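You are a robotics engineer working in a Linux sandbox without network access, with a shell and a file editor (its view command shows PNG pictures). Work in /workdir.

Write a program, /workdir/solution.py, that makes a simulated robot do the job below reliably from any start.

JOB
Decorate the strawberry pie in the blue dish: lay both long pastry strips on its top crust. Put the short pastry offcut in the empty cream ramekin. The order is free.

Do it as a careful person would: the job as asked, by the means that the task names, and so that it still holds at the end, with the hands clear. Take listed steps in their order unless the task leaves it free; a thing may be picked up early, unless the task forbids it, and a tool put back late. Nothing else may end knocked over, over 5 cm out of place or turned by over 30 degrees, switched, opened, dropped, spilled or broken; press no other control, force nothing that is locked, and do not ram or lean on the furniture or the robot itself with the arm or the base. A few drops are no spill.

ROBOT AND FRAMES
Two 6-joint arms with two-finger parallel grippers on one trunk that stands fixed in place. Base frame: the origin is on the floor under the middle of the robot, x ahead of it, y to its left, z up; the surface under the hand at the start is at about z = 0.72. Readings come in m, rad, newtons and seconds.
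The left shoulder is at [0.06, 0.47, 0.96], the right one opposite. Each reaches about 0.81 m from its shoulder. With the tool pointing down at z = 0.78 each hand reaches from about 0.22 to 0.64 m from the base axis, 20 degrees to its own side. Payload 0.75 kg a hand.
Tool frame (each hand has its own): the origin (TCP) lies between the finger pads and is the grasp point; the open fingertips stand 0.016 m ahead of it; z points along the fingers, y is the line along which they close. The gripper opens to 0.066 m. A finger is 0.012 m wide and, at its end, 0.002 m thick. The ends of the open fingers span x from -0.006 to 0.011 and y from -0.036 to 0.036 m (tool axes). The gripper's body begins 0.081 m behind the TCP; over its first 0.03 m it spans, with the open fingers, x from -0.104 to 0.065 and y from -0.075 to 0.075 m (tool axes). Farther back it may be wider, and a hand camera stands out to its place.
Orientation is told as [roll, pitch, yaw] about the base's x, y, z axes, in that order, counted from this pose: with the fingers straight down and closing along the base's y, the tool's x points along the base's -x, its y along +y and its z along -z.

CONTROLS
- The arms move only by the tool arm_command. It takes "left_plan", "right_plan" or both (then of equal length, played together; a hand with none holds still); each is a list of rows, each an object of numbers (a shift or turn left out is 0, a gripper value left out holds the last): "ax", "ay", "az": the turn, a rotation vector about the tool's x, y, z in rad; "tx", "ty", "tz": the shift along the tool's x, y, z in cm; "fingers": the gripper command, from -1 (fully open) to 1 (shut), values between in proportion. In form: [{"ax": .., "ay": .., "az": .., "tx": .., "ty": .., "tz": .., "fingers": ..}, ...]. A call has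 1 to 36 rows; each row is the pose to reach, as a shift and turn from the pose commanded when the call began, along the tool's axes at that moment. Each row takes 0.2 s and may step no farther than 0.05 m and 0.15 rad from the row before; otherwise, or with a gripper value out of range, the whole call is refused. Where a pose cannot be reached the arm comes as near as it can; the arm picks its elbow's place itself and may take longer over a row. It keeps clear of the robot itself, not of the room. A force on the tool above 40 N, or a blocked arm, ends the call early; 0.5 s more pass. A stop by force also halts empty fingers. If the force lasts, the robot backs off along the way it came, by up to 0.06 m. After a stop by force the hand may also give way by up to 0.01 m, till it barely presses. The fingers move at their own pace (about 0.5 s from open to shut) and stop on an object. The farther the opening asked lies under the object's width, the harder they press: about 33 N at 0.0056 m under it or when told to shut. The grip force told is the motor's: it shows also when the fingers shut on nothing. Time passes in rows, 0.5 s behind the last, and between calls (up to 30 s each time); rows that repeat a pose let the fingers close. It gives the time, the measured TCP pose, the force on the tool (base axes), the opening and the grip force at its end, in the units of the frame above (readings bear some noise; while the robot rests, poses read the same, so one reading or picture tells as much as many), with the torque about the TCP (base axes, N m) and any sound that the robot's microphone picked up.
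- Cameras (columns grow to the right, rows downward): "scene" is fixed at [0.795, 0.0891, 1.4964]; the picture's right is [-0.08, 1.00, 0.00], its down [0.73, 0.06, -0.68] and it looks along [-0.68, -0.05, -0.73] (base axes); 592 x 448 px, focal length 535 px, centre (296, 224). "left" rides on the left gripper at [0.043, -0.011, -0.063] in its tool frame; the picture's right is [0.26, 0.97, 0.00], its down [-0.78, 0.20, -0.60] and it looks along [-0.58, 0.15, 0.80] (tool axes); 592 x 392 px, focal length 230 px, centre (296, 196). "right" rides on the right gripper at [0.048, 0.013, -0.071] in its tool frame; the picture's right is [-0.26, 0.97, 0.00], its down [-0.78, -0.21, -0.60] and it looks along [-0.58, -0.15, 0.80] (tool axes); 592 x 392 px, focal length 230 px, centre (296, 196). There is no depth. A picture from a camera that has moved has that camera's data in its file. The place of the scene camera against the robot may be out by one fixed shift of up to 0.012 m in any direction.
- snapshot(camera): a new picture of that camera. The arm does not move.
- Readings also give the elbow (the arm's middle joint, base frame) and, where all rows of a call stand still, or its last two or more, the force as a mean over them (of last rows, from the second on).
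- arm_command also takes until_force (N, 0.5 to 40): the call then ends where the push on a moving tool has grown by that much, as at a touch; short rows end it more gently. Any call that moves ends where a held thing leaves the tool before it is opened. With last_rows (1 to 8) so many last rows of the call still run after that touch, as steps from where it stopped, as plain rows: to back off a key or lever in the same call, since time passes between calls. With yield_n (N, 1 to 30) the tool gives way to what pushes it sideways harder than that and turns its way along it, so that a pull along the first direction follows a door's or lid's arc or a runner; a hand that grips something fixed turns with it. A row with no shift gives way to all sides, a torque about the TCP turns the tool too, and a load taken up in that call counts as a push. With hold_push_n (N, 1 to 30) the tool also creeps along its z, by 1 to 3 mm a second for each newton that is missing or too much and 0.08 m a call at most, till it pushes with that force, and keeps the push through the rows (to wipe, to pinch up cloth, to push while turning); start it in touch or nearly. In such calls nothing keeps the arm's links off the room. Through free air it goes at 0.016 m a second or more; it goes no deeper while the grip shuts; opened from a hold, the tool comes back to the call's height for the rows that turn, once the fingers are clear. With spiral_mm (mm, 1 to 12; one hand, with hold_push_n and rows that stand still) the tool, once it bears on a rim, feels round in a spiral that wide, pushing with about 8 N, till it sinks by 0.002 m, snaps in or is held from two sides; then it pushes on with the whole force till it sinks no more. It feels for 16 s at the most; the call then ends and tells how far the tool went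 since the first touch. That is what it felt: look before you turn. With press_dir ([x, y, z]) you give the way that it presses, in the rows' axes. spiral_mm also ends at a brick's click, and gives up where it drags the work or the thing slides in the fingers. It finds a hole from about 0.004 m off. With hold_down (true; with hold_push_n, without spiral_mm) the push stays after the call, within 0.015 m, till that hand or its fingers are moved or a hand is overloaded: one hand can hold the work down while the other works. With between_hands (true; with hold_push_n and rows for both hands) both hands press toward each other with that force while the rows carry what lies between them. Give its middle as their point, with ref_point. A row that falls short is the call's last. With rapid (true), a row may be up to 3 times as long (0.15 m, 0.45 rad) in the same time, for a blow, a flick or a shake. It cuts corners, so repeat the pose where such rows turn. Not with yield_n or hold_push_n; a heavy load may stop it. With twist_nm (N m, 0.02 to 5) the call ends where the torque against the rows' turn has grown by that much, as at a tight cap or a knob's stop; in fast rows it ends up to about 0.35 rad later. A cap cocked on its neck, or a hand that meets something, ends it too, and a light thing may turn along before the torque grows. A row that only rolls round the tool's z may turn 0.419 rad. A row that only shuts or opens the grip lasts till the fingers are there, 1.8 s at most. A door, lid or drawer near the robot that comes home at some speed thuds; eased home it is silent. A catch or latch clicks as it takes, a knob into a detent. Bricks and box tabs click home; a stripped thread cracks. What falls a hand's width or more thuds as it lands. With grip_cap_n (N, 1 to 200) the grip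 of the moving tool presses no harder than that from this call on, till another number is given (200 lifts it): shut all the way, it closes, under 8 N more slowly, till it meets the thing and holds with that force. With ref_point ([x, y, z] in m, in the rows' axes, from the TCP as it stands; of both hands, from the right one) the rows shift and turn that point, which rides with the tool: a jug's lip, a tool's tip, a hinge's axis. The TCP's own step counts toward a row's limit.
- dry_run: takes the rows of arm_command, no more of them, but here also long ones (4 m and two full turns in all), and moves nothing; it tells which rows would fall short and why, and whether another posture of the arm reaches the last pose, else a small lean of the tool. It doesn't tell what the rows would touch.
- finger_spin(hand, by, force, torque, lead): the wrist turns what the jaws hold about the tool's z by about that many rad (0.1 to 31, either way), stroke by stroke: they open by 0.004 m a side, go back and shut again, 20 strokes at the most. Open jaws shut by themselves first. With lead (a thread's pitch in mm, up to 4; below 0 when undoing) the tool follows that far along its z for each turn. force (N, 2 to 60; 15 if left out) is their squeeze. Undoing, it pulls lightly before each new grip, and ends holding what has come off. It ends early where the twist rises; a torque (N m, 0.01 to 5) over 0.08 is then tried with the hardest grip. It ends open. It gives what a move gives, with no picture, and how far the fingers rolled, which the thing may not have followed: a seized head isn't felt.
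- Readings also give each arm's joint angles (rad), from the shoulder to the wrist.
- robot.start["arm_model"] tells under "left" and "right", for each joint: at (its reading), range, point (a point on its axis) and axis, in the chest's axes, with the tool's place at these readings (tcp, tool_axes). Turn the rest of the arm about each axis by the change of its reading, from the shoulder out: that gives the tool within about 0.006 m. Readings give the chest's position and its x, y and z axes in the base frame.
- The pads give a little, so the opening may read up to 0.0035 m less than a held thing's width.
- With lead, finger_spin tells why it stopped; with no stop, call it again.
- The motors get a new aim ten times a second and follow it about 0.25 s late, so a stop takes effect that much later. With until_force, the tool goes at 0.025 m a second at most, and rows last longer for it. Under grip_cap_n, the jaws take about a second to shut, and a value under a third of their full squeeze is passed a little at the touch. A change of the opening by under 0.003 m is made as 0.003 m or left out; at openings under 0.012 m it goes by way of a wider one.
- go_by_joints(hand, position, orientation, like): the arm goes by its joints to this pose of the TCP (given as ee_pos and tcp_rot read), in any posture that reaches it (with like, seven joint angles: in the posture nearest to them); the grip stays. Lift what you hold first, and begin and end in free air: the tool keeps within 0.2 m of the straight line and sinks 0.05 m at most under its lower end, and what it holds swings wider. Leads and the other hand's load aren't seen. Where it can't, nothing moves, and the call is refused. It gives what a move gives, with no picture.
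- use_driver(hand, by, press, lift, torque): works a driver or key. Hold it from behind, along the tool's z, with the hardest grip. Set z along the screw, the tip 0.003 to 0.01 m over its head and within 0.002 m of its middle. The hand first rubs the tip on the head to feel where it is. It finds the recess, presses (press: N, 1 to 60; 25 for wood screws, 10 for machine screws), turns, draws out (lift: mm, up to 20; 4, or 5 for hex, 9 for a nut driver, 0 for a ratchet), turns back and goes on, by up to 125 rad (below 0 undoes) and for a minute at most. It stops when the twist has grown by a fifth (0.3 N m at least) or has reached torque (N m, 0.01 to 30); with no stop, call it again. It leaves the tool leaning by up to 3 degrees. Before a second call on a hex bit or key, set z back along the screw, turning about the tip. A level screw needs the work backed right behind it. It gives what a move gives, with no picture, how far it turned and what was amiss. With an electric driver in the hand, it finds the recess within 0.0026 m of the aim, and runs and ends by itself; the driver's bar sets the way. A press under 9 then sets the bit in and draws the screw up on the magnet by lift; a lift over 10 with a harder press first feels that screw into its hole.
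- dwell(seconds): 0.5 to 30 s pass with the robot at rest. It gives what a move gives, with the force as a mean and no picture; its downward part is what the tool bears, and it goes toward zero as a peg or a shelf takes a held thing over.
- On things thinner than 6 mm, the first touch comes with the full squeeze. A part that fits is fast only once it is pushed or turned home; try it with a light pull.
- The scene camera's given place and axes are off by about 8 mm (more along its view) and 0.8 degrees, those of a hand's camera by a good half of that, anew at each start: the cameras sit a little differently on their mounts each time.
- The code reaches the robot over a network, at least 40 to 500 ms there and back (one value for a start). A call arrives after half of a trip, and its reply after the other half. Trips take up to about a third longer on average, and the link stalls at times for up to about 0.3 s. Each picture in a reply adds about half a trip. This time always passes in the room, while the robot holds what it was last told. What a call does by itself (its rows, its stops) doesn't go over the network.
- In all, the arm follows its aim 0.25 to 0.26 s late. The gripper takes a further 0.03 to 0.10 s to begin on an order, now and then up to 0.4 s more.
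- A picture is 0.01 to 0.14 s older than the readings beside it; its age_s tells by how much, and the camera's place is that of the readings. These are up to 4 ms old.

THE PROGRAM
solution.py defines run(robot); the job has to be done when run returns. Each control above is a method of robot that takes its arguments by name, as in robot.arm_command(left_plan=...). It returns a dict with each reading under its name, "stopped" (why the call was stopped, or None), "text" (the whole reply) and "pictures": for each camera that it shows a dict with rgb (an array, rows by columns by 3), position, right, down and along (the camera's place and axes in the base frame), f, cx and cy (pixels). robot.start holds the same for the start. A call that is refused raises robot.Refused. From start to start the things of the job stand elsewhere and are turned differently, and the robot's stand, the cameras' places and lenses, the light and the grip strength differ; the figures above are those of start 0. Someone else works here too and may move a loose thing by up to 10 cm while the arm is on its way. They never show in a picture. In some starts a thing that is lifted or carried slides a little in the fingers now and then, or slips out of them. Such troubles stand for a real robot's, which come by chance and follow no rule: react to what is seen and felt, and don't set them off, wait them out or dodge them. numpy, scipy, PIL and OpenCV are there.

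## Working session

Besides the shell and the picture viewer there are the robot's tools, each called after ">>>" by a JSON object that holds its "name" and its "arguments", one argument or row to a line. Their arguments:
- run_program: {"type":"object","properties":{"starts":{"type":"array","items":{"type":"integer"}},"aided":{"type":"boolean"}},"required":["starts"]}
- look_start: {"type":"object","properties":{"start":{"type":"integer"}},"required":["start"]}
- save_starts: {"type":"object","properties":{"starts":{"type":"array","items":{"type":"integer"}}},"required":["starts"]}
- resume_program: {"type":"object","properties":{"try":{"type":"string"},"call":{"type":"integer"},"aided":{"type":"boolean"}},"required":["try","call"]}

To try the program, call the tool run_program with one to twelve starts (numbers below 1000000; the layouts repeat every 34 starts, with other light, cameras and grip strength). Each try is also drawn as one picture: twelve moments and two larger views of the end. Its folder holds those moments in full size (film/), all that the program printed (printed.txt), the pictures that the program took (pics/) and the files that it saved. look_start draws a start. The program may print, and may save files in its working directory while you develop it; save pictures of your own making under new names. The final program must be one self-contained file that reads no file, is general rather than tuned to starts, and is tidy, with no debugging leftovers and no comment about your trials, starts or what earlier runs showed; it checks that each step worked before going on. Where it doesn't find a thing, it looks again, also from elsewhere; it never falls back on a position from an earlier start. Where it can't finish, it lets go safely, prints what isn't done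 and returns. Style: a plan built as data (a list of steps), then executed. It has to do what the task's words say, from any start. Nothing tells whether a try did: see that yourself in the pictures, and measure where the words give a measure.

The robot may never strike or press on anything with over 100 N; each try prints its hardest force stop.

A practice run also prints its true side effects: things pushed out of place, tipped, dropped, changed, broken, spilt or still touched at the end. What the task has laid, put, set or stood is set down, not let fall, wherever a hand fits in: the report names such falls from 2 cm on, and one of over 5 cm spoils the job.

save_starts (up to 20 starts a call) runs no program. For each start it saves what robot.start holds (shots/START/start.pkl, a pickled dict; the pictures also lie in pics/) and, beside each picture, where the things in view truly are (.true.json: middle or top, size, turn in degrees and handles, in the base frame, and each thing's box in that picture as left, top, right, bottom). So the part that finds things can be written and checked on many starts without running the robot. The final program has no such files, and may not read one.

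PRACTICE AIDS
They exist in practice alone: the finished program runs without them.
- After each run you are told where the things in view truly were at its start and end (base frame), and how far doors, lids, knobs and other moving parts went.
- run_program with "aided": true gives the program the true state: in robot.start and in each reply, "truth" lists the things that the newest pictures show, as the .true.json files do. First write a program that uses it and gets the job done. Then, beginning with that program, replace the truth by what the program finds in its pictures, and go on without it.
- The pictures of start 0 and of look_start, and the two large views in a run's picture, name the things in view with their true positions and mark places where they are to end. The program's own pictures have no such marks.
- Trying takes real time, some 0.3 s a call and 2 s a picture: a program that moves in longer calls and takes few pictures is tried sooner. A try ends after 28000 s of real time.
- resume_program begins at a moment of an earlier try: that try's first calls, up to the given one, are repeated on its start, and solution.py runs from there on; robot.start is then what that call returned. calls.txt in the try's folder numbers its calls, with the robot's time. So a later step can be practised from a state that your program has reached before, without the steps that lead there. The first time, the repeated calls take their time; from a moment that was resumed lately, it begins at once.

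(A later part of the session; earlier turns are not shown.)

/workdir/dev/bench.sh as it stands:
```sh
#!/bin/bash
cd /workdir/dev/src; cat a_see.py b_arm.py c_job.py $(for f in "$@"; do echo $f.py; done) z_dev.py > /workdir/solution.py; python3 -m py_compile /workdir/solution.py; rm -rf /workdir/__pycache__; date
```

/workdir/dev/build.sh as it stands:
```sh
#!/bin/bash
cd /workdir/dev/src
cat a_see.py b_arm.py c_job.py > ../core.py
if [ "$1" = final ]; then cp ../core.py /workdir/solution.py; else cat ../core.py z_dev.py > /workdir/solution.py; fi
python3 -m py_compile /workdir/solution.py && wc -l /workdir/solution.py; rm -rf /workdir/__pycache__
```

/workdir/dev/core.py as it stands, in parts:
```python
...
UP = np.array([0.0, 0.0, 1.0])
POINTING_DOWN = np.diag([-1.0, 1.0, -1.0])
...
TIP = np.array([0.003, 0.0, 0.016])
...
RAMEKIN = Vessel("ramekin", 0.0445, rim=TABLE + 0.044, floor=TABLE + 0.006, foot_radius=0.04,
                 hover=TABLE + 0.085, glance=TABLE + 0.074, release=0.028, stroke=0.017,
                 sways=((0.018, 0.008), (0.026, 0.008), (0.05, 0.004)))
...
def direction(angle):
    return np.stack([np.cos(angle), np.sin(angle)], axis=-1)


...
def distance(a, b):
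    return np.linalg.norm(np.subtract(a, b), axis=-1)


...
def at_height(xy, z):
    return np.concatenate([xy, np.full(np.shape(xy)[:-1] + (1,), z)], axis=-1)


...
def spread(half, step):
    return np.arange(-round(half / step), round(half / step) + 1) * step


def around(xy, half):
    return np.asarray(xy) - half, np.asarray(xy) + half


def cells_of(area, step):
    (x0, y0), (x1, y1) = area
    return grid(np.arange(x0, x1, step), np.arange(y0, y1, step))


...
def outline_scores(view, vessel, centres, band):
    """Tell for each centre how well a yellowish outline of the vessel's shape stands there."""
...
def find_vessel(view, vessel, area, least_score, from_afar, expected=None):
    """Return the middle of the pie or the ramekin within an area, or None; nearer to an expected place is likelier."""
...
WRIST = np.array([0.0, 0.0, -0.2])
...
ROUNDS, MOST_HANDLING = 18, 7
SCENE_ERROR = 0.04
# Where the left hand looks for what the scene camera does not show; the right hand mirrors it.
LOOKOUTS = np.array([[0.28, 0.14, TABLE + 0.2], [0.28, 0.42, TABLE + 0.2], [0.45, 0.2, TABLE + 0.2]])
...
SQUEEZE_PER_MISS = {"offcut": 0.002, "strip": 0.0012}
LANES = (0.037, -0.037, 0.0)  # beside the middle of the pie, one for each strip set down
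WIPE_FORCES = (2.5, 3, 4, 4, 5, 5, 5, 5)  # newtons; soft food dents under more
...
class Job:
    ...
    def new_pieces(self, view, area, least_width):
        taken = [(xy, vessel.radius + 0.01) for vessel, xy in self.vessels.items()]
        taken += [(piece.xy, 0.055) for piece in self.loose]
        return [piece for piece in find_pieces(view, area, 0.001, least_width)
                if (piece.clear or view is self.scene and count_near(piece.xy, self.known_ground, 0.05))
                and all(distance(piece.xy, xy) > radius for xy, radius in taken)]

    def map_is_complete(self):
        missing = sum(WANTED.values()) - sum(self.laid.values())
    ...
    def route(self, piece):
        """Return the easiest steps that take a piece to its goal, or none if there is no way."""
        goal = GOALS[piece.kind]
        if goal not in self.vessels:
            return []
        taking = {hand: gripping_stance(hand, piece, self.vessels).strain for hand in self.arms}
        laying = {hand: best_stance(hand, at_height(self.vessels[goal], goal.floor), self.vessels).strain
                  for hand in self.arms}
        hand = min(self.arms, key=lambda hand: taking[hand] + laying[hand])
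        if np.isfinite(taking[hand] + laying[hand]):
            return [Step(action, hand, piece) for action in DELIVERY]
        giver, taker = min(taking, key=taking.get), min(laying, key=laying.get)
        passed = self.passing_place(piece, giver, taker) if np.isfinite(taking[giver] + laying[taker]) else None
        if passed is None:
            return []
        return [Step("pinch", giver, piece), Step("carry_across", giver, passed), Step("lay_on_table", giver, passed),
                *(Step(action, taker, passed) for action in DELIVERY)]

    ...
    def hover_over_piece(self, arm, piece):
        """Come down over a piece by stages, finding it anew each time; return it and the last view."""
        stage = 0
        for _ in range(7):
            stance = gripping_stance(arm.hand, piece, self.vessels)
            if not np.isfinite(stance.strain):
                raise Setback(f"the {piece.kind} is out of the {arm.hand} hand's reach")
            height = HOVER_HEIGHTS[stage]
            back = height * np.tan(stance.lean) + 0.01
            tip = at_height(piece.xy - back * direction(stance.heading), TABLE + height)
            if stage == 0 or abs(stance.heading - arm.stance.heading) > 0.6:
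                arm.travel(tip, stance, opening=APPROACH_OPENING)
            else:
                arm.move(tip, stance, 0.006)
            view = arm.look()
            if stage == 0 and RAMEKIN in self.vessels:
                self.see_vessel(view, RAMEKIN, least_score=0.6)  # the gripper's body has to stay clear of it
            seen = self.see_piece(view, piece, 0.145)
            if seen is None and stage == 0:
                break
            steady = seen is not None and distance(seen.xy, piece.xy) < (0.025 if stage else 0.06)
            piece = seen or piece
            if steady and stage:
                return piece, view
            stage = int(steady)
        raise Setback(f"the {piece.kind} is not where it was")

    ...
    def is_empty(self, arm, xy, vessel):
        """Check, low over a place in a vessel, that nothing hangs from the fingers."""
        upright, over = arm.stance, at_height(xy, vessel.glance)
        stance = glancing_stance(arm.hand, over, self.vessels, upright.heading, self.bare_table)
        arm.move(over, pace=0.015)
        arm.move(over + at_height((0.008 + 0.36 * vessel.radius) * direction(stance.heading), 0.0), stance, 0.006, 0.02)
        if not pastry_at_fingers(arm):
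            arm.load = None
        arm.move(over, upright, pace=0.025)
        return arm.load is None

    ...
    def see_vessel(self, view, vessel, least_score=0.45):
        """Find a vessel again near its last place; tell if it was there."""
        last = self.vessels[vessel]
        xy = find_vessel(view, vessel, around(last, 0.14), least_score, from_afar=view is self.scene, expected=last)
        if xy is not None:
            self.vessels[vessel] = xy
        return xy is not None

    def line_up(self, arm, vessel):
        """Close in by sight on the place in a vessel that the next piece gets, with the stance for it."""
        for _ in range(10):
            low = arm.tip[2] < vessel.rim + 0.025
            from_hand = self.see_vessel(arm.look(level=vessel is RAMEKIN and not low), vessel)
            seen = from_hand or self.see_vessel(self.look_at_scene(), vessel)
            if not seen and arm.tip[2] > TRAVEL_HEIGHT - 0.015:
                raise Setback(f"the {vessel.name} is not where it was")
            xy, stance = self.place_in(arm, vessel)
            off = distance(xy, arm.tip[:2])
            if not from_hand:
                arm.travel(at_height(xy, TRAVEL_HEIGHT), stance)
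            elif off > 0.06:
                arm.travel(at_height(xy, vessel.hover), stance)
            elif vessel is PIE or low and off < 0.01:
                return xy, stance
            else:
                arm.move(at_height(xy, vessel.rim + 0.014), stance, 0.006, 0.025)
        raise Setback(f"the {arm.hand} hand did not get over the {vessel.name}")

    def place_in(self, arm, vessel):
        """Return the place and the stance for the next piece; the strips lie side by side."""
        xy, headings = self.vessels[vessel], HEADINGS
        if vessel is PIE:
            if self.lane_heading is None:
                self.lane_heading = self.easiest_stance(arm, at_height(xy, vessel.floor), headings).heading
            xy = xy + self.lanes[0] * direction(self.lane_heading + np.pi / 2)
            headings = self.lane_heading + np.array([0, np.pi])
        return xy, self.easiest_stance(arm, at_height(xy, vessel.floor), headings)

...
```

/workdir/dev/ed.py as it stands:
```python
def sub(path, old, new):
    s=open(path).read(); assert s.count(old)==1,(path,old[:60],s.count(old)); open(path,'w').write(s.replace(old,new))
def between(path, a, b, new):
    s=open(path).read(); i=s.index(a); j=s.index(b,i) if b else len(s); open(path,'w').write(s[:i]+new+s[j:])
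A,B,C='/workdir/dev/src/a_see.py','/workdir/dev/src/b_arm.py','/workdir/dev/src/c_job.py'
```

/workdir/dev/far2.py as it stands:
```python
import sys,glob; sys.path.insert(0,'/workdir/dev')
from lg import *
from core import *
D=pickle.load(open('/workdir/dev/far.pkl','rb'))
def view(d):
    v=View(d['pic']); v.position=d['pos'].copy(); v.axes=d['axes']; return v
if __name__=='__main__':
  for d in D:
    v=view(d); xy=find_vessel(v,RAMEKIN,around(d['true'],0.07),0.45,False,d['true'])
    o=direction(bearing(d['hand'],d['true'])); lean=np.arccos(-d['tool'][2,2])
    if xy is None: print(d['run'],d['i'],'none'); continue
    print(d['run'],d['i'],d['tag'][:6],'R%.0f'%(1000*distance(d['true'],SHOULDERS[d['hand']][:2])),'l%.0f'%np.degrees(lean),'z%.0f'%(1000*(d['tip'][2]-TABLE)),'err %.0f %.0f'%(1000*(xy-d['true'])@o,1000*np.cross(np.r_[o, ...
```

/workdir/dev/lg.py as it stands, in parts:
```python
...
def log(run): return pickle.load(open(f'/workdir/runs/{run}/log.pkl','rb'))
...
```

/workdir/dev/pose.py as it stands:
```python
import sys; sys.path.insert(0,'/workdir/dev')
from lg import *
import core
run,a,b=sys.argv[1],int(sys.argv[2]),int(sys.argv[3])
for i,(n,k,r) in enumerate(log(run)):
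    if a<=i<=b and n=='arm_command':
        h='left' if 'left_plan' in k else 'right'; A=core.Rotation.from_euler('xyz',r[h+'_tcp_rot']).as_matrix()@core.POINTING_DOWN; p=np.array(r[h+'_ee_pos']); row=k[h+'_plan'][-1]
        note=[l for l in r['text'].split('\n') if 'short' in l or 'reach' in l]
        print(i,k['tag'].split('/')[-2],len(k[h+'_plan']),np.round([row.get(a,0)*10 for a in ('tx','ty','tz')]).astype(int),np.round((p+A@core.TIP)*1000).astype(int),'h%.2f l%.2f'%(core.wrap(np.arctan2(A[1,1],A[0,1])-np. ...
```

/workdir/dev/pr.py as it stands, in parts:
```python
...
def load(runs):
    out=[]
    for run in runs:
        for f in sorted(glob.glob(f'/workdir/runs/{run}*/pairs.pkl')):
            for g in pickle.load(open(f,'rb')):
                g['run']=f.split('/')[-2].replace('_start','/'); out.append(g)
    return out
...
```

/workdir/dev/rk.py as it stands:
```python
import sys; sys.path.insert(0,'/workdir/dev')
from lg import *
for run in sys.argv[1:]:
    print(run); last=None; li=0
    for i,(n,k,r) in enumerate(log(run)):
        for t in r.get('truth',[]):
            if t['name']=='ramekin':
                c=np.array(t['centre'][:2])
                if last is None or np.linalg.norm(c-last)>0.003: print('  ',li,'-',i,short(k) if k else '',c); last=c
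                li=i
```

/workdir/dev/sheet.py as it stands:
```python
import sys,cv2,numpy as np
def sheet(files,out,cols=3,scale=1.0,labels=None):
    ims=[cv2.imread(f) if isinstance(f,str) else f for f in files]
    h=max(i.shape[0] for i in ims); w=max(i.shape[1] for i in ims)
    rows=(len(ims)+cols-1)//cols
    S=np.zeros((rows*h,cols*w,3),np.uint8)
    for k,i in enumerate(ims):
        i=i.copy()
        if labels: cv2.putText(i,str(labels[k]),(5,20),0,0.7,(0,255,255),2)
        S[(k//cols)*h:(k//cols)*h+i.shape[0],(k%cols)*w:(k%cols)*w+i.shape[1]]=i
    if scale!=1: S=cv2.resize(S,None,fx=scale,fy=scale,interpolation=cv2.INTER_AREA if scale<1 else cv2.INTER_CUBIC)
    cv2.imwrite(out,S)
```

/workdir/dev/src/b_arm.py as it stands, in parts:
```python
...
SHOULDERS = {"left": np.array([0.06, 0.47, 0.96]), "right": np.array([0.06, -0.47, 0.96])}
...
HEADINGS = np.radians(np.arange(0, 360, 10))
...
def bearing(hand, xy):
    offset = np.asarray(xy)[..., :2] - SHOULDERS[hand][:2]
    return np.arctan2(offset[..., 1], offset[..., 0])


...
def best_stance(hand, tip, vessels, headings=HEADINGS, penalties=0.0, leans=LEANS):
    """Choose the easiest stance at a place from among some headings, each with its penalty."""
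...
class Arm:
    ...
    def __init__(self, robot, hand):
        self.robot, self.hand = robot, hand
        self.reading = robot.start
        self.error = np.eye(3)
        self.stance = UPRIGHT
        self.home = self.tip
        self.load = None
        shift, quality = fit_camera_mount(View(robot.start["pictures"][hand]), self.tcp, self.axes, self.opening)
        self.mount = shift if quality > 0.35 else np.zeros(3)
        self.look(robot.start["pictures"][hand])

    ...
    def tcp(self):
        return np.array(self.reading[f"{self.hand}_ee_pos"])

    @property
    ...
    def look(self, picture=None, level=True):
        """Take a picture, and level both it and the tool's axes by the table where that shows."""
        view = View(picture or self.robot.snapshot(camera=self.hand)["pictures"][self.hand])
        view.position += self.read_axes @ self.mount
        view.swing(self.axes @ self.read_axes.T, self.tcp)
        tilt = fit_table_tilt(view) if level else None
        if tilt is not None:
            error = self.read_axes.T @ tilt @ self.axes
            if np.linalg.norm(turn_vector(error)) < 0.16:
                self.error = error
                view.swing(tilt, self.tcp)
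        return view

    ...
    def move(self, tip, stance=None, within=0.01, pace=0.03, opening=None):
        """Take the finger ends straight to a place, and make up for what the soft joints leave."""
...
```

View /workdir/dev/view/a.png

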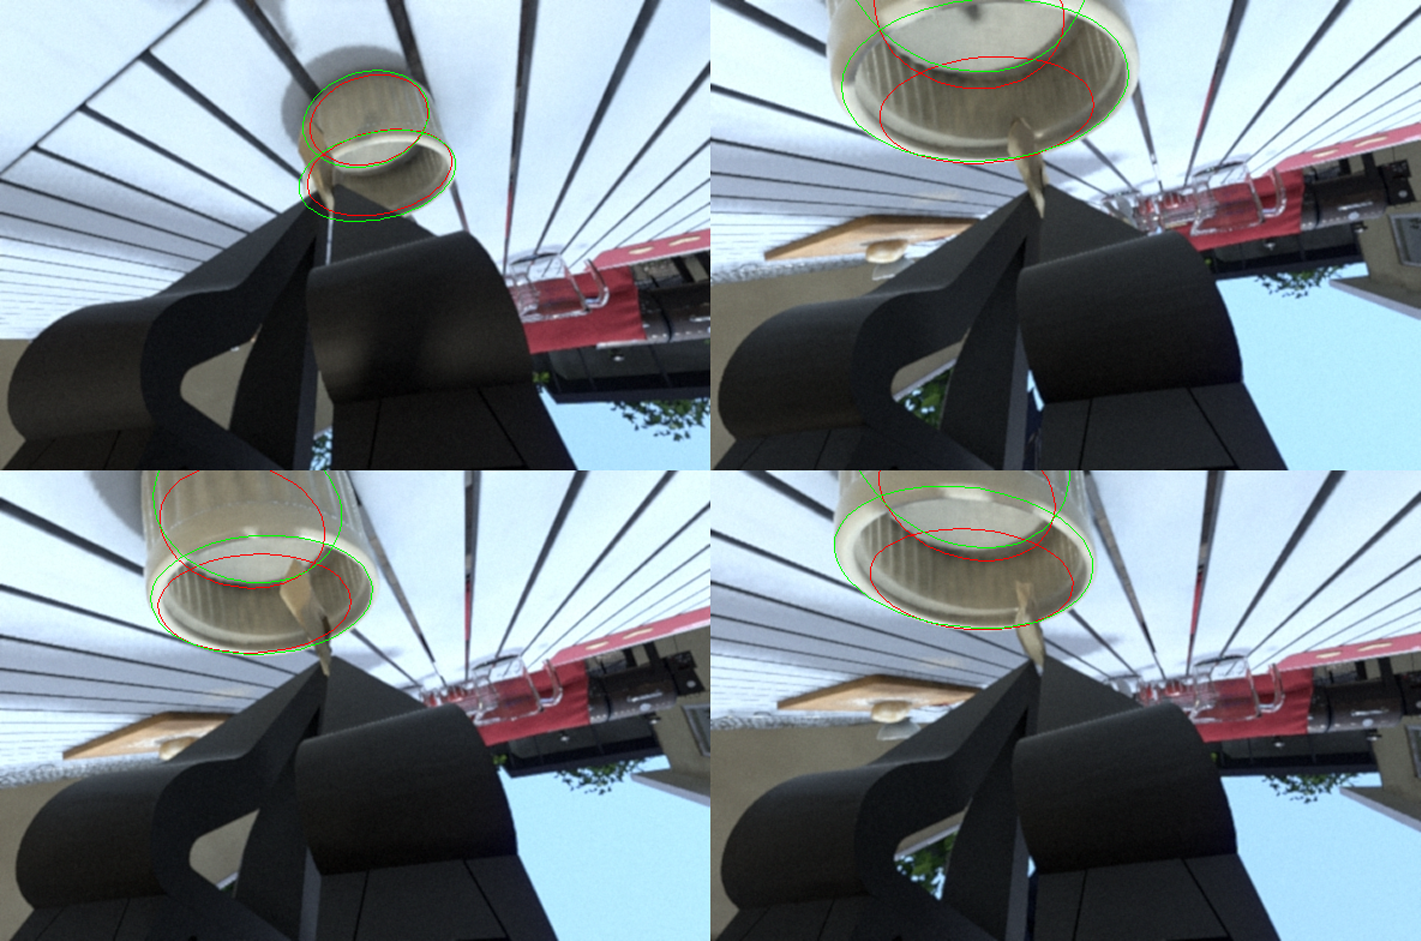

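```bash
cd /workdir && python3 - <<'E'
import sys; sys.path.insert(0,'dev')
from ed import *
s=open(A).read()
s+='''

def size_up_ramekin(view, xy):
    """Refine the ramekin's place by how large it looks; also return how far the camera is below its told place."""
    eye, fits = view.position, []
    for sag in 0.003 + spread(0.012, 0.003):
        view.position = eye - sag * UP
        nearer = xy + (eye[:2] - xy) * sag / (eye[2] - RAMEKIN.rim)
        centres = cells_of(around(nearer, 0.012), 0.0015).reshape(-1, 2)
        fits.append(np.column_stack([at_height(centres, sag), outline_scores(view, RAMEKIN, centres, 0.003)]))
    view.position, fits = eye, np.vstack(fits)
    *xy, sag, _ = fits[fits[:, 3] > fits[:, 3].max() - 0.03].mean(axis=0)
    return np.array(xy), sag
'''
open(A,'w').write(s)
E
dev/build.sh final; cat > dev/far5.py <<'E'
import sys,time; sys.path.insert(0,'/workdir/dev')
from far2 import *
R={(r[0],r[1]):r for r in pickle.load(open('/workdir/dev/far3.pkl','rb'))}
out=[]
for d in D+pickle.load(open('/workdir/dev/far4.pkl','rb')):
    v=view(d); xy=find_vessel(v,RAMEKIN,around(d['true'],0.07),0.45,False,d['true'])
    if xy is None: continue
    t=time.time(); f,sag=size_up_ramekin(v,xy); t=time.time()-t
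    o=direction(bearing(d['hand'],d['true'])); r=R.get((d['run'],d['i']))
    out.append(((xy-d['true'])@o,(f-d['true'])@o,sag,r[7] if r else np.nan,t))
    if r is None or abs(sag-r[7])>0.002 or abs(out[-1][1])>0.004: print(d['run'],d['i'],np.round(np.array(out[-1])*1000))
out=np.array(out); print(np.nanpercentile(out*1000,[0,5,50,95,100],axis=0).round(1))
E
python3 dev/far5.py
```

```text
1261 /workdir/solution.py
066_start38 219 [ 8.  4.  6.  8. 29.]
067_start106 256 [ 3. -4.  7.  6. 26.]
068_start149 222 [-9. -5.  8.  8. 30.]
071_start149 288 [ 1. -4.  8.  7. 28.]
071_start149 290 [-3.  2. -1. 12. 27.]
071_start149 292 [-9. -6.  0.  9. 27.]
086_start238 59 [ 4.  5.  1.  0. 29.]
086_start238 62 [ 4.  4.  1.  2. 29.]
087_start251 228_right [ 4. -5.  9. nan 28.]
087_start251 233_right [27. -0. 10. nan 29.]
087_start251 296_right [17.  1.  9. nan 28.]
087_start251 364_right [20. -3.  9. nan 28.]
[[-9.3 -5.6 -3.  -2.5 25.2]
 [-2.4 -3.3 -0.6 -0.5 26. ]
 [ 3.  -0.9  3.4  3.3 28.1]
 [ 9.8  2.   8.1  8.  31.1]
 [27.   5.   9.7 12.  33.8]]
```

```bash
cd /workdir && python3 - <<'E'
import sys; sys.path.insert(0,'dev')
from ed import *
sub(B,"""        self.error = np.eye(3)
""","""        self.error = np.eye(3)
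        self.sag = 0.0  # how far the hand lies below its reading, as far as that has been seen
""")
sub(B,"""        return np.array(self.reading[f"{self.hand}_ee_pos"])
""","""        return np.array(self.reading[f"{self.hand}_ee_pos"]) - self.sag * UP
""")
sub(B,"view.position += self.read_axes @ self.mount\n","view.position += self.read_axes @ self.mount - self.sag * UP\n")
sub(C,"""        stage = 0
        for _ in range(7):""","""        stage, arm.sag = 0, 0.0  # the sag changes with the posture
        for _ in range(7):""")
sub(C,"""            from_hand = self.see_vessel(arm.look(level=vessel is RAMEKIN and not low), vessel)
""","""            view = arm.look(level=vessel is RAMEKIN and not low)
            from_hand = self.see_vessel(view, vessel)
            if from_hand and vessel is RAMEKIN:
                self.vessels[vessel], sag = size_up_ramekin(view, self.vessels[vessel])
                arm.sag = np.clip(arm.sag + sag, *SAG_RANGE)
""")
sub(C,"""SCENE_ERROR = 0.04
""","""SCENE_ERROR, SAG_RANGE = 0.04, (-0.004, 0.014)
HORIZON = 0.84  # from a shoulder; what looks like pastry beyond it is none of the job's
""")
sub(C,"""LANES = (0.037""","""# Leaning fingers clear the ramekin's near rim by going past its middle, as long as the arm reaches:
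# (its distance from the shoulder, how far past the middle).
RAMEKIN_AIM = np.array([[0.55, 0.0], [0.68, 0.007], [0.72, 0.007], [0.76, -0.014]])
LANES = (0.037""")
sub(C,"""        laying = {hand: best_stance(hand, at_height(self.vessels[goal], goal.floor), self.vessels).strain
""","""        laying = {hand: best_stance(hand, at_height(self.aim_at(goal, hand), goal.floor), self.vessels).strain
""")
sub(C,"""        xy, headings = self.vessels[vessel], HEADINGS
""","""        xy, headings = self.aim_at(vessel, arm.hand), HEADINGS
""")
sub(C,"""    def place_in(self, arm, vessel):""","""    def aim_at(self, vessel, hand):
        xy = self.vessels[vessel]
        past = np.interp(distance(xy, SHOULDERS[hand][:2]), *RAMEKIN_AIM.T) if vessel is RAMEKIN else 0.0
        return xy + past * direction(bearing(hand, xy))

    def place_in(self, arm, vessel):""")
sub(C,"""                and all(distance(piece.xy, xy) > radius for xy, radius in taken)]
""","""                and all(distance(piece.xy, xy) > radius for xy, radius in taken)
                and any(distance(piece.xy, shoulder[:2]) < HORIZON for shoulder in SHOULDERS.values())]
""")
E
cat > dev/src/resume.py <<'E'


# ---- resume helper: strips are done
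_Job_init = Job.__init__
def _init(self, robot):
    if len(robot.start.get("pictures", {})) < 3:
        start = dict(robot.start); pictures = {}
        for c in ("scene", "left", "right"):
            r = robot.snapshot(camera=c); pictures[c] = r["pictures"][c]
        start.update({k: v for k, v in r.items() if k != "pictures"}); start["pictures"] = pictures
        robot.start = start; robot.log[0] = ("start", None, start)
    _Job_init(self, robot); self.laid["strip"] = 2
    self.handled_spots = [np.array([0.44, 0.04])]
Job.__init__ = _init
E
dev/bench.sh probe resume; sed -n '234,240p' runs/087_start251/calls.txt
```

```text
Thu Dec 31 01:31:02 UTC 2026
234 299.9 s arm_command
235 302.0 s arm_command
236 303.6 s arm_command
237 306.2 s arm_command
238 306.4 s snapshot
239 309.7 s arm_command
240 312.4 s arm_command
```

>>> {"name": "resume_program", "arguments": {
  "try": "087_start251",
  "call": 238,
  "aided": true
}}

```text
start 251: the program ran to its end; ended at 391 s after 72 calls; force stops 0; side effects: none; picture: runs/089_start251/film.png
truly, at the start (base frame, m): pastry offcut middle [0.671, 0.077, 0.722]; ramekin middle [0.647, -0.142, 0.743], turned -91.0 degrees; pastry strip middle [0.581, 0.126, 0.722]; strawberry pie middle [0.378, 0.36, 0.753]; pastry strip middle [0.646, 0.201, 0.722]; pie dish middle [0.38, 0.358, 0.751], turned 45.0 degrees; baking sheet middle [0.396, 0.368, 0.729], turned 45.0 degrees
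truly, at the end (base frame, m): pastry offcut middle [0.687, -0.097, 0.731]; ramekin middle [0.691, -0.11, 0.743], turned -91.0 degrees; pastry strip middle [0.357, 0.332, 0.783]; strawberry pie middle [0.378, 0.36, 0.753]; pastry strip middle [0.424, 0.379, 0.781]; pie dish middle [0.38, 0.358, 0.751], turned 45.0 degrees; baking sheet middle [0.396, 0.368, 0.729], turned 45.0 degrees
o46R l20 10.0 >4.2! >4.0! >r H44 f56:3 ok
calls 73 real 163
```

```bash
cd /workdir && python3 dev/pose.py 089_start251 25 72; python3 dev/rk.py 089_start251; python3 dev/lg.py 089_start251 pics 25 72
```

```text
25 squeeze 1 [0 0 0] [477   0 729] h1.21 l0.35 R568 [0 0 6]  
26 squeeze 1 [0 0 0] [477  -1 728] h1.20 l0.35 R568 [8 6 7]  
27 squeeze 1 [0 0 0] [477  -1 728] h1.20 l0.35 R568 [7 7 6]  
28 squeeze 1 [0 0 0] [477  -1 728] h1.20 l0.35 R568 [8 7 6]  
29 set_opening 2 [0 0 0] [469   2 728] h1.20 l0.34 R568 [-6 -4 11]  
31 squeeze 1 [0 0 0] [469   2 728] h1.20 l0.34 R568 [-5 -2 10]  
32 squeeze 1 [0 0 0] [469   2 728] h1.20 l0.34 R568 [-6 -2 11]  
33 squeeze 1 [0 0 0] [473  -1 728] h1.20 l0.33 R568 [-19 -17   9]  
34 squeeze 1 [0 0 0] [473  -1 728] h1.20 l0.33 R568 [-16 -16   9]  
35 squeeze 1 [0 0 0] [473  -1 728] h1.20 l0.33 R568 [-16 -16   8]  
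36 swing 11 [ -21 -222 -100] [685 -90 808] h0.57 l0.86 R570 [-23 -12   5]  
39 move 2 [ 12 -27  16] [ 705 -109  790] h0.57 l0.92 R571 [-13  -5   6]  
42 lower 1 [ 8 -1  6] [ 707 -109  784] h0.56 l0.94 R570 [4 1 5]  
43 lower 1 [9 0 4] [ 706 -110  775] h0.56 l0.95 R569 [6 1 4]  
44 lower 1 [9 0 5] [ 705 -111  763] h0.56 l0.94 R569 [-4 -1  7]  
45 lower 1 [8 0 6] [ 707 -110  763] h0.56 l0.96 R570 [-16  -4  14]  
46 lower 1 [2 0 1] [ 708 -110  763] h0.55 l0.97 R570 [-16  -5  16]  
47 set_opening 2 [0 0 0] [ 709 -109  765] h0.55 l0.97 R571 [-7  0 13]  
48 sway 21 [-4  0 -3] [ 710 -110  764] h0.55 l0.97 R572 [ 1 -1  6]  
49 sway 21 [-4  0 -3] [ 709 -111  764] h0.56 l0.96 R571 [18  3  0]  
50 lift_clear 2 [-15   0  -6] [ 709 -111  764] h0.56 l0.96 R571 [16  2 -6]  
51 move 3 [-17   3 -15] [ 698 -113  764] h0.56 l0.88 R571 [ 10   4 -10]  
52 move 3 [-21   0  -9] [ 704 -111  783] h0.56 l0.91 R571 [17  5 -9]  
53 sway 21 [-4  0 -3] [ 706 -111  793] h0.56 l0.92 R571 [13  5 -9]  
54 move 1 [-8  2 -7] [ 703 -111  800] h0.57 l0.90 R571 [ 0  0 -9]  
55 move 3 [-15   3  17] [727 -88 842] h0.66 l1.19 R572 [-5 -4  9]  
56 move 2 [37 -1  7] [725 -94 807] h0.63 l1.15 R572 [-2 -1  5]  
57 set_opening 2 [0 0 0] [725 -95 805] h0.62 l1.15 R573 [-3 -2  5]  
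59 set_opening 2 [0 0 0] [725 -96 804] h0.62 l1.15 R572 [-4 -2  9]  
61 move 3 [  7   0 -21] [ 697 -116  768] h0.56 l0.86 R570 [ 0 -1 -8]  
62 move 2 [-33   2 -16] [ 705 -113  802] h0.56 l0.89 R572 [-2 -2 -8]  
64 move 1 [14  2  4] [ 703 -111  800] h0.56 l0.89 R572 [24 11 -8]  
65 move 1 [12 -1  3] [ 698 -112  792] h0.57 l0.87 R570 [20 10 -8]  
68 move 6 [-171  -16  -41] [ 439  383 1009] h-0.00 l0.02 R469 [-13   1  -6]  
69 move 4 [ -14    7 -113] [ 631 -150  871] h0.57 l0.82 R504 [18  8 -6]  
70 move 11 [  40  242 -196] [ 347  -51 1001] h0.00 l0.12 R549 [-12 -18  -8]  
71 move 1 [-2  3 16] [348 -46 985] h0.00 l0.08 R552 [-14 -18  -8]  
089_start251
   0 - 0  [ 0.7   -0.099]
   47 - 48 sway/play [ 0.698 -0.103]
   48 - 49 sway/play [ 0.696 -0.106]
   50 - 51 move/play [ 0.691 -0.107]
   60 - 61 move/play [ 0.691 -0.11 ]
```

View /workdir/dev/view/a.png

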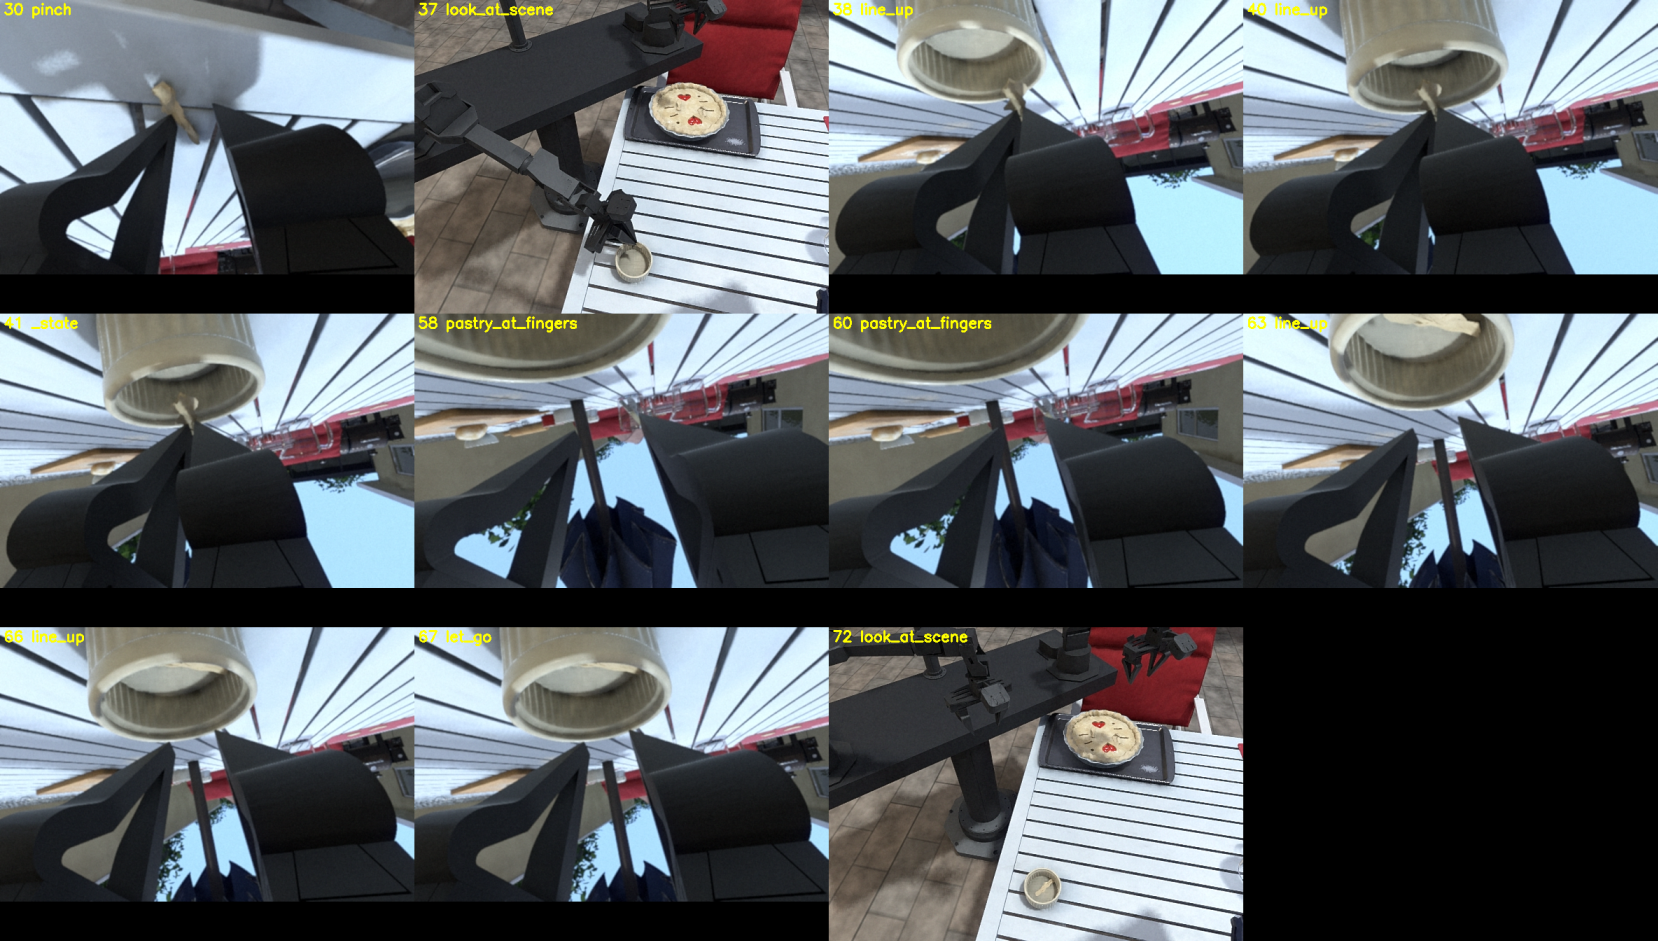

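```bash
cd /workdir && cat > dev/dip.py <<'E'
import sys,glob; sys.path.insert(0,'/workdir/dev')
from lg import *
from core import *
out=[]
for d in sorted(glob.glob('/workdir/runs/0[7-9]*_start*')):
    run=d.split('/')[-1]
    try: L=log(run)
    except Exception: continue
    def st(i,h):
        r=L[i][2]; A=Rotation.from_euler('xyz',r[h+'_tcp_rot']).as_matrix()@POINTING_DOWN; p=np.array(r[h+'_ee_pos'])
        return p+A@TIP,np.arccos(-A[2,2]),distance(p+A@WRIST,SHOULDERS[h])
    for i in range(2,len(L)-1):
        n,k,r=L[i]
        if n=='arm_command' and k['tag'].endswith('is_empty/move/play') and L[i-1][0]=='snapshot':
            h='left' if 'left_plan' in k else 'right'
            j=i-1
            while L[j][0]!='arm_command': j-=1
            a,b=st(j,h),st(i,h)
            out.append((b[1],b[2],(b[0][2]-a[0][2])*1000,distance(b[0][:2],SHOULDERS[h][:2]),run,i,b[0][2]))
for lo,hi in ((0,.1),(.1,.2),(.2,.3),(.3,.4),(.4,.5),(.5,.6),(.6,.75),(.75,1.2)):
    for far in (0,1):
        v=[o[2] for o in out if lo<=o[0]<hi and (o[3]>0.5)==far]
        if v: print(lo,hi,'far' if far else 'near',len(v),np.percentile(v,[0,25,50,75,100]).round())
E
python3 dev/dip.py
```

```text
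0 0.1 near 141 [-16.  -7.  -3.  -2.  24.]
0 0.1 far 2 [-1. -1. -0. -0.  0.]
0.1 0.2 near 7 [-20. -12.  -8.  -3.  -2.]
0.1 0.2 far 4 [-4. -2. -1.  1.  3.]
0.2 0.3 near 1 [1. 1. 1. 1. 1.]
0.2 0.3 far 6 [-20. -14. -13. -11.  -1.]
0.3 0.4 near 12 [-38. -16. -12.  -3.   5.]
0.3 0.4 far 14 [-12.  -7.  -5.  -2.   0.]
0.4 0.5 far 14 [-27. -20. -11.   1.  14.]
0.5 0.6 far 11 [-34. -27. -23. -13.   0.]
0.6 0.75 far 7 [-34. -33. -23. -19.   0.]
0.75 1.2 far 23 [-43. -26.  -0.   1.  40.]
```

```bash
cd /workdir && python3 - <<'E'
import sys; sys.path.insert(0,'dev')
from ed import *
sub(C,"""        arm.move(over, upright, pace=0.025)
""","""        dip = 0.035 * min(abs(upright.lean), 0.7)  # a leaning hand sinks as it turns back
        arm.move(over + dip * UP, upright, 0.01 + dip, 0.025)
""")
E
dev/bench.sh probe
```

```text
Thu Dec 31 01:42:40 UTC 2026
```

>>> {"name": "run_program", "arguments": {
  "starts": [251,217,153,149,115,210,256,242,108,246,250,258],
  "aided": true
}}

```text
start 251: the program ran to its end; ended at 331 s after 270 calls; force stops 0; side effects: ramekin was pushed out of place; picture: runs/090_start251/film.png
truly, at the start (base frame, m): pastry offcut middle [0.671, 0.077, 0.722]; ramekin middle [0.647, -0.142, 0.743], turned -91.0 degrees; pastry strip middle [0.581, 0.126, 0.722]; strawberry pie middle [0.378, 0.36, 0.753]; pastry strip middle [0.646, 0.201, 0.722]; pie dish middle [0.38, 0.358, 0.751], turned 45.0 degrees; baking sheet middle [0.396, 0.368, 0.729], turned 45.0 degrees
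truly, at the end (base frame, m): pastry offcut middle [0.61, -0.075, 0.732]; ramekin middle [0.599, -0.076, 0.743], turned -87.0 degrees; pastry strip middle [0.358, 0.333, 0.783]; strawberry pie middle [0.378, 0.36, 0.753]; pastry strip middle [0.406, 0.393, 0.781]; pie dish middle [0.38, 0.358, 0.751], turned 45.0 degrees; baking sheet middle [0.396, 0.368, 0.729], turned 45.0 degrees
s64L l24 16.9 >11.0! >9.0! >7.4! >p H46 f56^14:0 ok
s57L l18 13.4 >8.7 >p H29 f46^16:0 ok
o66L l42 14.6 >5.5 >t H40 f35:0 o46R l18 10.6 >4.7! >4.2! >r H35 H33:195 w f35:0 ok
calls 271 real 600

start 217: the program ran to its end; ended at 367 s after 295 calls; force stops 0; side effects: none; picture: runs/090_start217/film.png
truly, at the start (base frame, m): pastry offcut middle [0.671, 0.077, 0.722]; ramekin middle [0.647, -0.142, 0.743], turned -91.0 degrees; pastry strip middle [0.581, 0.125, 0.722]; strawberry pie middle [0.378, 0.36, 0.753]; pastry strip middle [0.646, 0.201, 0.722]; pie dish middle [0.38, 0.358, 0.751], turned 45.0 degrees; baking sheet middle [0.396, 0.368, 0.729], turned 45.0 degrees
truly, at the end (base frame, m): pastry offcut middle [0.651, -0.145, 0.73]; ramekin middle [0.642, -0.144, 0.743], turned -92.0 degrees; pastry strip middle [0.413, 0.357, 0.781]; strawberry pie middle [0.378, 0.36, 0.753]; pastry strip middle [0.356, 0.331, 0.781]; pie dish middle [0.38, 0.358, 0.751], turned 45.0 degrees; baking sheet middle [0.396, 0.368, 0.729], turned 45.0 degrees
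s66L l24 17.1 >11.1 gone:0 Setback: the strip did not come up.
s59L l16 13.8 >9.0! >5.7! >5.0! >p H43 f54^14:0 ok
s64L l22 13.7 >7.7 >p H40 f46^14:0 ok
o68L l42 14.6 >5.6! gone:0 Setback: the offcut did not come up.
o66L l38 11.3 >4.5 >t H48 f48:0 o47R l28 6.7 >2.7! >r H46 f50:0 ok
calls 296 real 614

start 153: the program ran to its end; ended at 478 s after 340 calls; force stops 0; side effects: none; picture: runs/090_start153/film.png
truly, at the start (base frame, m): pastry offcut middle [0.671, 0.077, 0.722]; ramekin middle [0.57, -0.103, 0.743], turned -26.0 degrees; pastry strip middle [0.581, 0.126, 0.722]; strawberry pie middle [0.378, 0.36, 0.753]; pastry strip middle [0.646, 0.201, 0.722]; pie dish middle [0.38, 0.358, 0.751], turned 45.0 degrees; baking sheet middle [0.396, 0.368, 0.729], turned 45.0 degrees
truly, at the end (base frame, m): pastry offcut middle [0.56, -0.096, 0.732]; ramekin middle [0.569, -0.103, 0.743], turned -25.0 degrees; pastry strip middle [0.403, 0.388, 0.782]; strawberry pie middle [0.378, 0.36, 0.753]; pastry strip middle [0.363, 0.34, 0.78]; pie dish middle [0.38, 0.358, 0.751], turned 45.0 degrees; baking sheet middle [0.396, 0.368, 0.729], turned 45.0 degrees
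Setback: the fingers did not come to rest on the table.
s58L l16 13.4 >8.7 >p H29 f46^15:0 ok
s65L l24 17.3 >10.1 >p H39 f54^11:0 ok
o67L l42 14.2 >5.4! gone:0 Setback: the offcut did not come up.
o68L l42 13.7 >5.2! gone:0 Setback: the offcut did not come up.
o65L l36 15.0 >5.7! >t H32 f34:0 Setback: the offcut is not where it was.
o50R l16 24.3 >7.8! >6.8! >5.8 >r H50 f50:0 ok
calls 341 real 681

start 149: the program ran to its end; ended at 379 s after 336 calls; force stops 0; side effects: none; picture: runs/090_start149/film.png
truly, at the start (base frame, m): pastry offcut middle [0.671, 0.077, 0.722]; ramekin middle [0.647, -0.142, 0.743], turned -91.0 degrees; pastry strip middle [0.581, 0.125, 0.722]; strawberry pie middle [0.378, 0.36, 0.753]; pastry strip middle [0.646, 0.201, 0.722]; pie dish middle [0.38, 0.358, 0.751], turned 45.0 degrees; baking sheet middle [0.396, 0.368, 0.729], turned 45.0 degrees
truly, at the end (base frame, m): pastry offcut middle [0.51, 0.081, 0.724]; ramekin middle [0.647, -0.142, 0.743], turned -91.0 degrees; pastry strip middle [0.36, 0.332, 0.783]; strawberry pie middle [0.378, 0.36, 0.753]; pastry strip middle [0.415, 0.39, 0.78]; pie dish middle [0.38, 0.358, 0.751], turned 45.0 degrees; baking sheet middle [0.396, 0.368, 0.729], turned 45.0 degrees
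s67L l24 16.9 >11.0! >10.0 >p H44 f46^14:0 ok
s59L l16 13.1 >8.5 >p H32 f47^15:0 ok
Setback: the offcut is not where it was.
o65L l42 14.4 >5.0 >t f39 f40:0 Setback: the offcut is not where it was.
Setback: the offcut is not where it was.
Setback: the offcut is not where it was.
Setback: the offcut is not where it was.
Setback: the offcut is not where it was.
Setback: the offcut is not where it was.
Setback: the offcut is not where it was.
Setback: the offcut is not where it was.
Not done: 1 of 1 offcut(s) not seen to lie at the ramekin.
calls 337 real 505

start 115: the program ran to its end; ended at 420 s after 369 calls; force stops 0; side effects: none; picture: runs/090_start115/film.png
truly, at the start (base frame, m): pastry offcut middle [0.671, 0.077, 0.722]; ramekin middle [0.647, -0.142, 0.743], turned -91.0 degrees; pastry strip middle [0.581, 0.125, 0.722]; strawberry pie middle [0.378, 0.36, 0.753]; pastry strip middle [0.646, 0.201, 0.722]; pie dish middle [0.38, 0.358, 0.751], turned 45.0 degrees; baking sheet middle [0.396, 0.368, 0.729], turned 45.0 degrees
truly, at the end (base frame, m): pastry offcut middle [0.634, -0.143, 0.732]; ramekin middle [0.641, -0.144, 0.743], turned -95.0 degrees; pastry strip middle [0.416, 0.378, 0.783]; strawberry pie middle [0.378, 0.36, 0.753]; pastry strip middle [0.333, 0.31, 0.774]; pie dish middle [0.38, 0.358, 0.751], turned 45.0 degrees; baking sheet middle [0.396, 0.368, 0.729], turned 45.0 degrees
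s66L l24 17.2 >11.2 gone:0 Setback: the strip did not come up.
s59L l16 13.8 >9.0! >6.1! >5.0 >p H41 f51^17:0 ok
s64L l22 13.5 >7.6! >6.6 >p H53 H49:159 w H48:192 w H42:199 w H40:244 w f42^6:0 ok
o68L l44 14.5 >5.5 >t H39 f38:0 o47R l24 11.3 >5.4! >4.5! >r H41 f42:0 ok
calls 370 real 1104

start 210: the program ran to its end; ended at 261 s after 216 calls; force stops 0; side effects: none; picture: runs/090_start210/film.png
truly, at the start (base frame, m): pastry offcut middle [0.671, 0.077, 0.722]; ramekin middle [0.684, -0.159, 0.743], turned 76.0 degrees; pastry strip middle [0.581, 0.125, 0.722]; strawberry pie middle [0.378, 0.36, 0.753]; pastry strip middle [0.646, 0.201, 0.722]; pie dish middle [0.38, 0.358, 0.751], turned 45.0 degrees; baking sheet middle [0.396, 0.368, 0.729], turned 45.0 degrees
truly, at the end (base frame, m): pastry offcut middle [0.673, -0.141, 0.732]; ramekin middle [0.672, -0.167, 0.743], turned 79.0 degrees; pastry strip middle [0.36, 0.329, 0.783]; strawberry pie middle [0.378, 0.36, 0.753]; pastry strip middle [0.428, 0.388, 0.779]; pie dish middle [0.38, 0.358, 0.751], turned 45.0 degrees; baking sheet middle [0.396, 0.368, 0.729], turned 45.0 degrees
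s67L l24 16.6 >10.8 >p H34 f50^8:0 ok
s60L l16 13.2 >8.6 >p H30 f45^14:0 ok
o69L l44 14.0 >5.3 >t H40 f37:0 o46R l22 10.6 >4.8 >r H43 f38:0 ok
calls 217 real 462

start 256: the program ran to its end; ended at 262 s after 230 calls; force stops 0; side effects: none; picture: runs/090_start256/film.png
truly, at the start (base frame, m): pastry offcut middle [0.671, 0.077, 0.722]; ramekin middle [0.624, -0.102, 0.743], turned -125.0 degrees; pastry strip middle [0.581, 0.125, 0.722]; strawberry pie middle [0.378, 0.36, 0.753]; pastry strip middle [0.646, 0.201, 0.722]; pie dish middle [0.38, 0.358, 0.751], turned 45.0 degrees; baking sheet middle [0.396, 0.368, 0.729], turned 45.0 degrees
truly, at the end (base frame, m): pastry offcut middle [0.608, -0.127, 0.733]; ramekin middle [0.619, -0.104, 0.743], turned -124.0 degrees; pastry strip middle [0.359, 0.323, 0.781]; strawberry pie middle [0.378, 0.36, 0.753]; pastry strip middle [0.408, 0.388, 0.78]; pie dish middle [0.38, 0.358, 0.751], turned 45.0 degrees; baking sheet middle [0.396, 0.368, 0.729], turned 45.0 degrees
s65L l22 16.3 >10.6! >7.7 >p H41 f52^11:0 ok
s58L l16 12.8 >8.3 >p H32 f50^13:0 ok
o67L l44 14.3 >5.4 >t H36 f47:0 o46R l38 14.0 >5.0! >r f41 f43:0 ok
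calls 231 real 439

start 242: the program ran to its end; ended at 319 s after 222 calls; force stops 0; side effects: none; picture: runs/090_start242/film.png
truly, at the start (base frame, m): pastry offcut middle [0.671, 0.077, 0.722]; ramekin middle [0.615, -0.097, 0.743], turned 6.0 degrees; pastry strip middle [0.581, 0.126, 0.722]; strawberry pie middle [0.378, 0.36, 0.753]; pastry strip middle [0.646, 0.201, 0.722]; pie dish middle [0.38, 0.358, 0.751], turned 45.0 degrees; baking sheet middle [0.396, 0.368, 0.729], turned 45.0 degrees
truly, at the end (base frame, m): pastry offcut middle [0.522, 0.1, 0.723]; ramekin middle [0.615, -0.097, 0.743], turned 6.0 degrees; pastry strip middle [0.361, 0.327, 0.782]; strawberry pie middle [0.378, 0.36, 0.753]; pastry strip middle [0.369, 0.392, 0.78]; pie dish middle [0.38, 0.358, 0.751], turned 45.0 degrees; baking sheet middle [0.396, 0.368, 0.729], turned 45.0 degrees
s65L l24 17.0 >11.1 >p H33 f47^12:1 ok
s58L l16 13.4 >8.7 >p H32 f48^14:0 ok
o68L l42 14.4 >5.5! >t gone f37:0 Setback: the offcut is not where it was.
Setback: the offcut is out of the right hand's reach.
Setback: the offcut is out of the right hand's reach.
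Setback: the offcut is out of the right hand's reach.
Setback: the offcut is out of the right hand's reach.
Setback: the offcut is out of the right hand's reach.
Setback: the offcut is out of the right hand's reach.
Setback: the offcut is out of the right hand's reach.
Not done: 1 of 1 offcut(s) not seen to lie at the ramekin.
calls 223 real 426

start 108: the program ran to its end; ended at 259 s after 226 calls; force stops 0; side effects: none; picture: runs/090_start108/film.png
truly, at the start (base frame, m): pastry offcut middle [0.671, 0.077, 0.722]; ramekin middle [0.684, -0.159, 0.743], turned 76.0 degrees; pastry strip middle [0.581, 0.125, 0.722]; strawberry pie middle [0.378, 0.36, 0.753]; pastry strip middle [0.646, 0.201, 0.722]; pie dish middle [0.38, 0.358, 0.751], turned 45.0 degrees; baking sheet middle [0.396, 0.368, 0.729], turned 45.0 degrees
truly, at the end (base frame, m): pastry offcut middle [0.683, -0.16, 0.731]; ramekin middle [0.671, -0.165, 0.743], turned 75.0 degrees; pastry strip middle [0.359, 0.331, 0.783]; strawberry pie middle [0.378, 0.36, 0.753]; pastry strip middle [0.383, 0.413, 0.78]; pie dish middle [0.38, 0.358, 0.751], turned 45.0 degrees; baking sheet middle [0.396, 0.368, 0.729], turned 45.0 degrees
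s63L l24 16.9 >11.0 >p H38 f52^16:0 ok
s56L l16 13.4 >8.7 >p H30 f46^14:0 ok
o65L l42 14.4 >5.5! >t H38 f32:0 o45R l18 14.3 >7.3! >6.3 >r H45 f45:0 ok
calls 227 real 404

start 246: the program ran to its end; ended at 246 s after 226 calls; force stops 0; side effects: none; picture: runs/090_start246/film.png
truly, at the start (base frame, m): pastry offcut middle [0.289, -0.388, 0.722]; ramekin middle [0.242, -0.154, 0.743], turned 97.0 degrees; pastry strip middle [0.337, -0.298, 0.722]; strawberry pie middle [0.572, -0.096, 0.753]; pastry strip middle [0.413, -0.364, 0.722]; pie dish middle [0.57, -0.098, 0.751], turned -45.0 degrees; baking sheet middle [0.58, -0.113, 0.729], turned -45.0 degrees
truly, at the end (base frame, m): ramekin middle [0.245, -0.158, 0.743], turned 92.0 degrees; pastry strip middle [0.617, -0.127, 0.778]; strawberry pie middle [0.572, -0.096, 0.753]; pastry strip middle [0.529, -0.033, 0.777]; pie dish middle [0.57, -0.098, 0.751], turned -45.0 degrees; baking sheet middle [0.58, -0.113, 0.729], turned -45.0 degrees
o28R 14.7 >11.0! >10.0 >r H35 f35:0 ok
s40R 17.0 >12.7! >11.7! >10.7 >p H48 H83:8 w f45^8:0 ok
s32R 13.4 >10.0 >p f43^14 Setback: the fingers were held up on their way down.
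gone:0 Not done: 1 of 2 strip(s) not seen to lie at the pie.
calls 227 real 546

start 250: the program ran to its end; ended at 212 s after 170 calls; force stops 0; side effects: none; picture: runs/090_start250/film.png
truly, at the start (base frame, m): pastry offcut middle [0.379, -0.07, 0.722]; ramekin middle [0.381, -0.213, 0.743], turned 15.0 degrees; pastry strip middle [0.349, 0.028, 0.722]; strawberry pie middle [0.372, 0.337, 0.753]; pastry strip middle [0.449, 0.035, 0.722]; pie dish middle [0.372, 0.334, 0.751], turned 0.0 degrees; baking sheet middle [0.39, 0.33, 0.729], turned 0.0 degrees
truly, at the end (base frame, m): pastry offcut middle [0.381, -0.213, 0.73]; ramekin middle [0.381, -0.213, 0.743], turned 15.0 degrees; strawberry pie middle [0.372, 0.337, 0.753]; pastry strip middle [0.409, 0.346, 0.779]; pie dish middle [0.372, 0.334, 0.751], turned 0.0 degrees; baking sheet middle [0.39, 0.33, 0.729], turned 0.0 degrees
o36R 15.5 >11.6 >r H36 f36:0 ok
s43L 16.5 >12.3 >p H52 f61^8:0 ok
s33L 13.4 >10.0! >6.9! >5.0! >p f54^17 f59^11:0 ok
calls 171 real 456

start 258: the program ran to its end; ended at 217 s after 167 calls; force stops 0; side effects: none; picture: runs/090_start258/film.png
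truly, at the start (base frame, m): pastry offcut middle [0.379, -0.07, 0.722]; ramekin middle [0.286, -0.161, 0.743], turned -35.0 degrees; pastry strip middle [0.349, 0.028, 0.722]; strawberry pie middle [0.372, 0.337, 0.753]; pastry strip middle [0.449, 0.035, 0.722]; pie dish middle [0.372, 0.334, 0.751], turned 0.0 degrees; baking sheet middle [0.39, 0.33, 0.729], turned 0.0 degrees
truly, at the end (base frame, m): pastry offcut middle [0.273, -0.087, 0.73]; ramekin middle [0.275, -0.085, 0.743], turned -34.0 degrees; pastry strip middle [0.34, 0.316, 0.782]; strawberry pie middle [0.372, 0.337, 0.753]; pastry strip middle [0.413, 0.341, 0.778]; pie dish middle [0.372, 0.334, 0.751], turned 0.0 degrees; baking sheet middle [0.39, 0.33, 0.729], turned 0.0 degrees
o38R 14.2 >10.6! >9.6 >r H37 f37:5 ok
s45L 16.5 >12.4 >p H51 f58^7:0 ok
s35L 13.1 >9.8! >5.5 >p H44 f57^14:0 ok
calls 168 real 355
```

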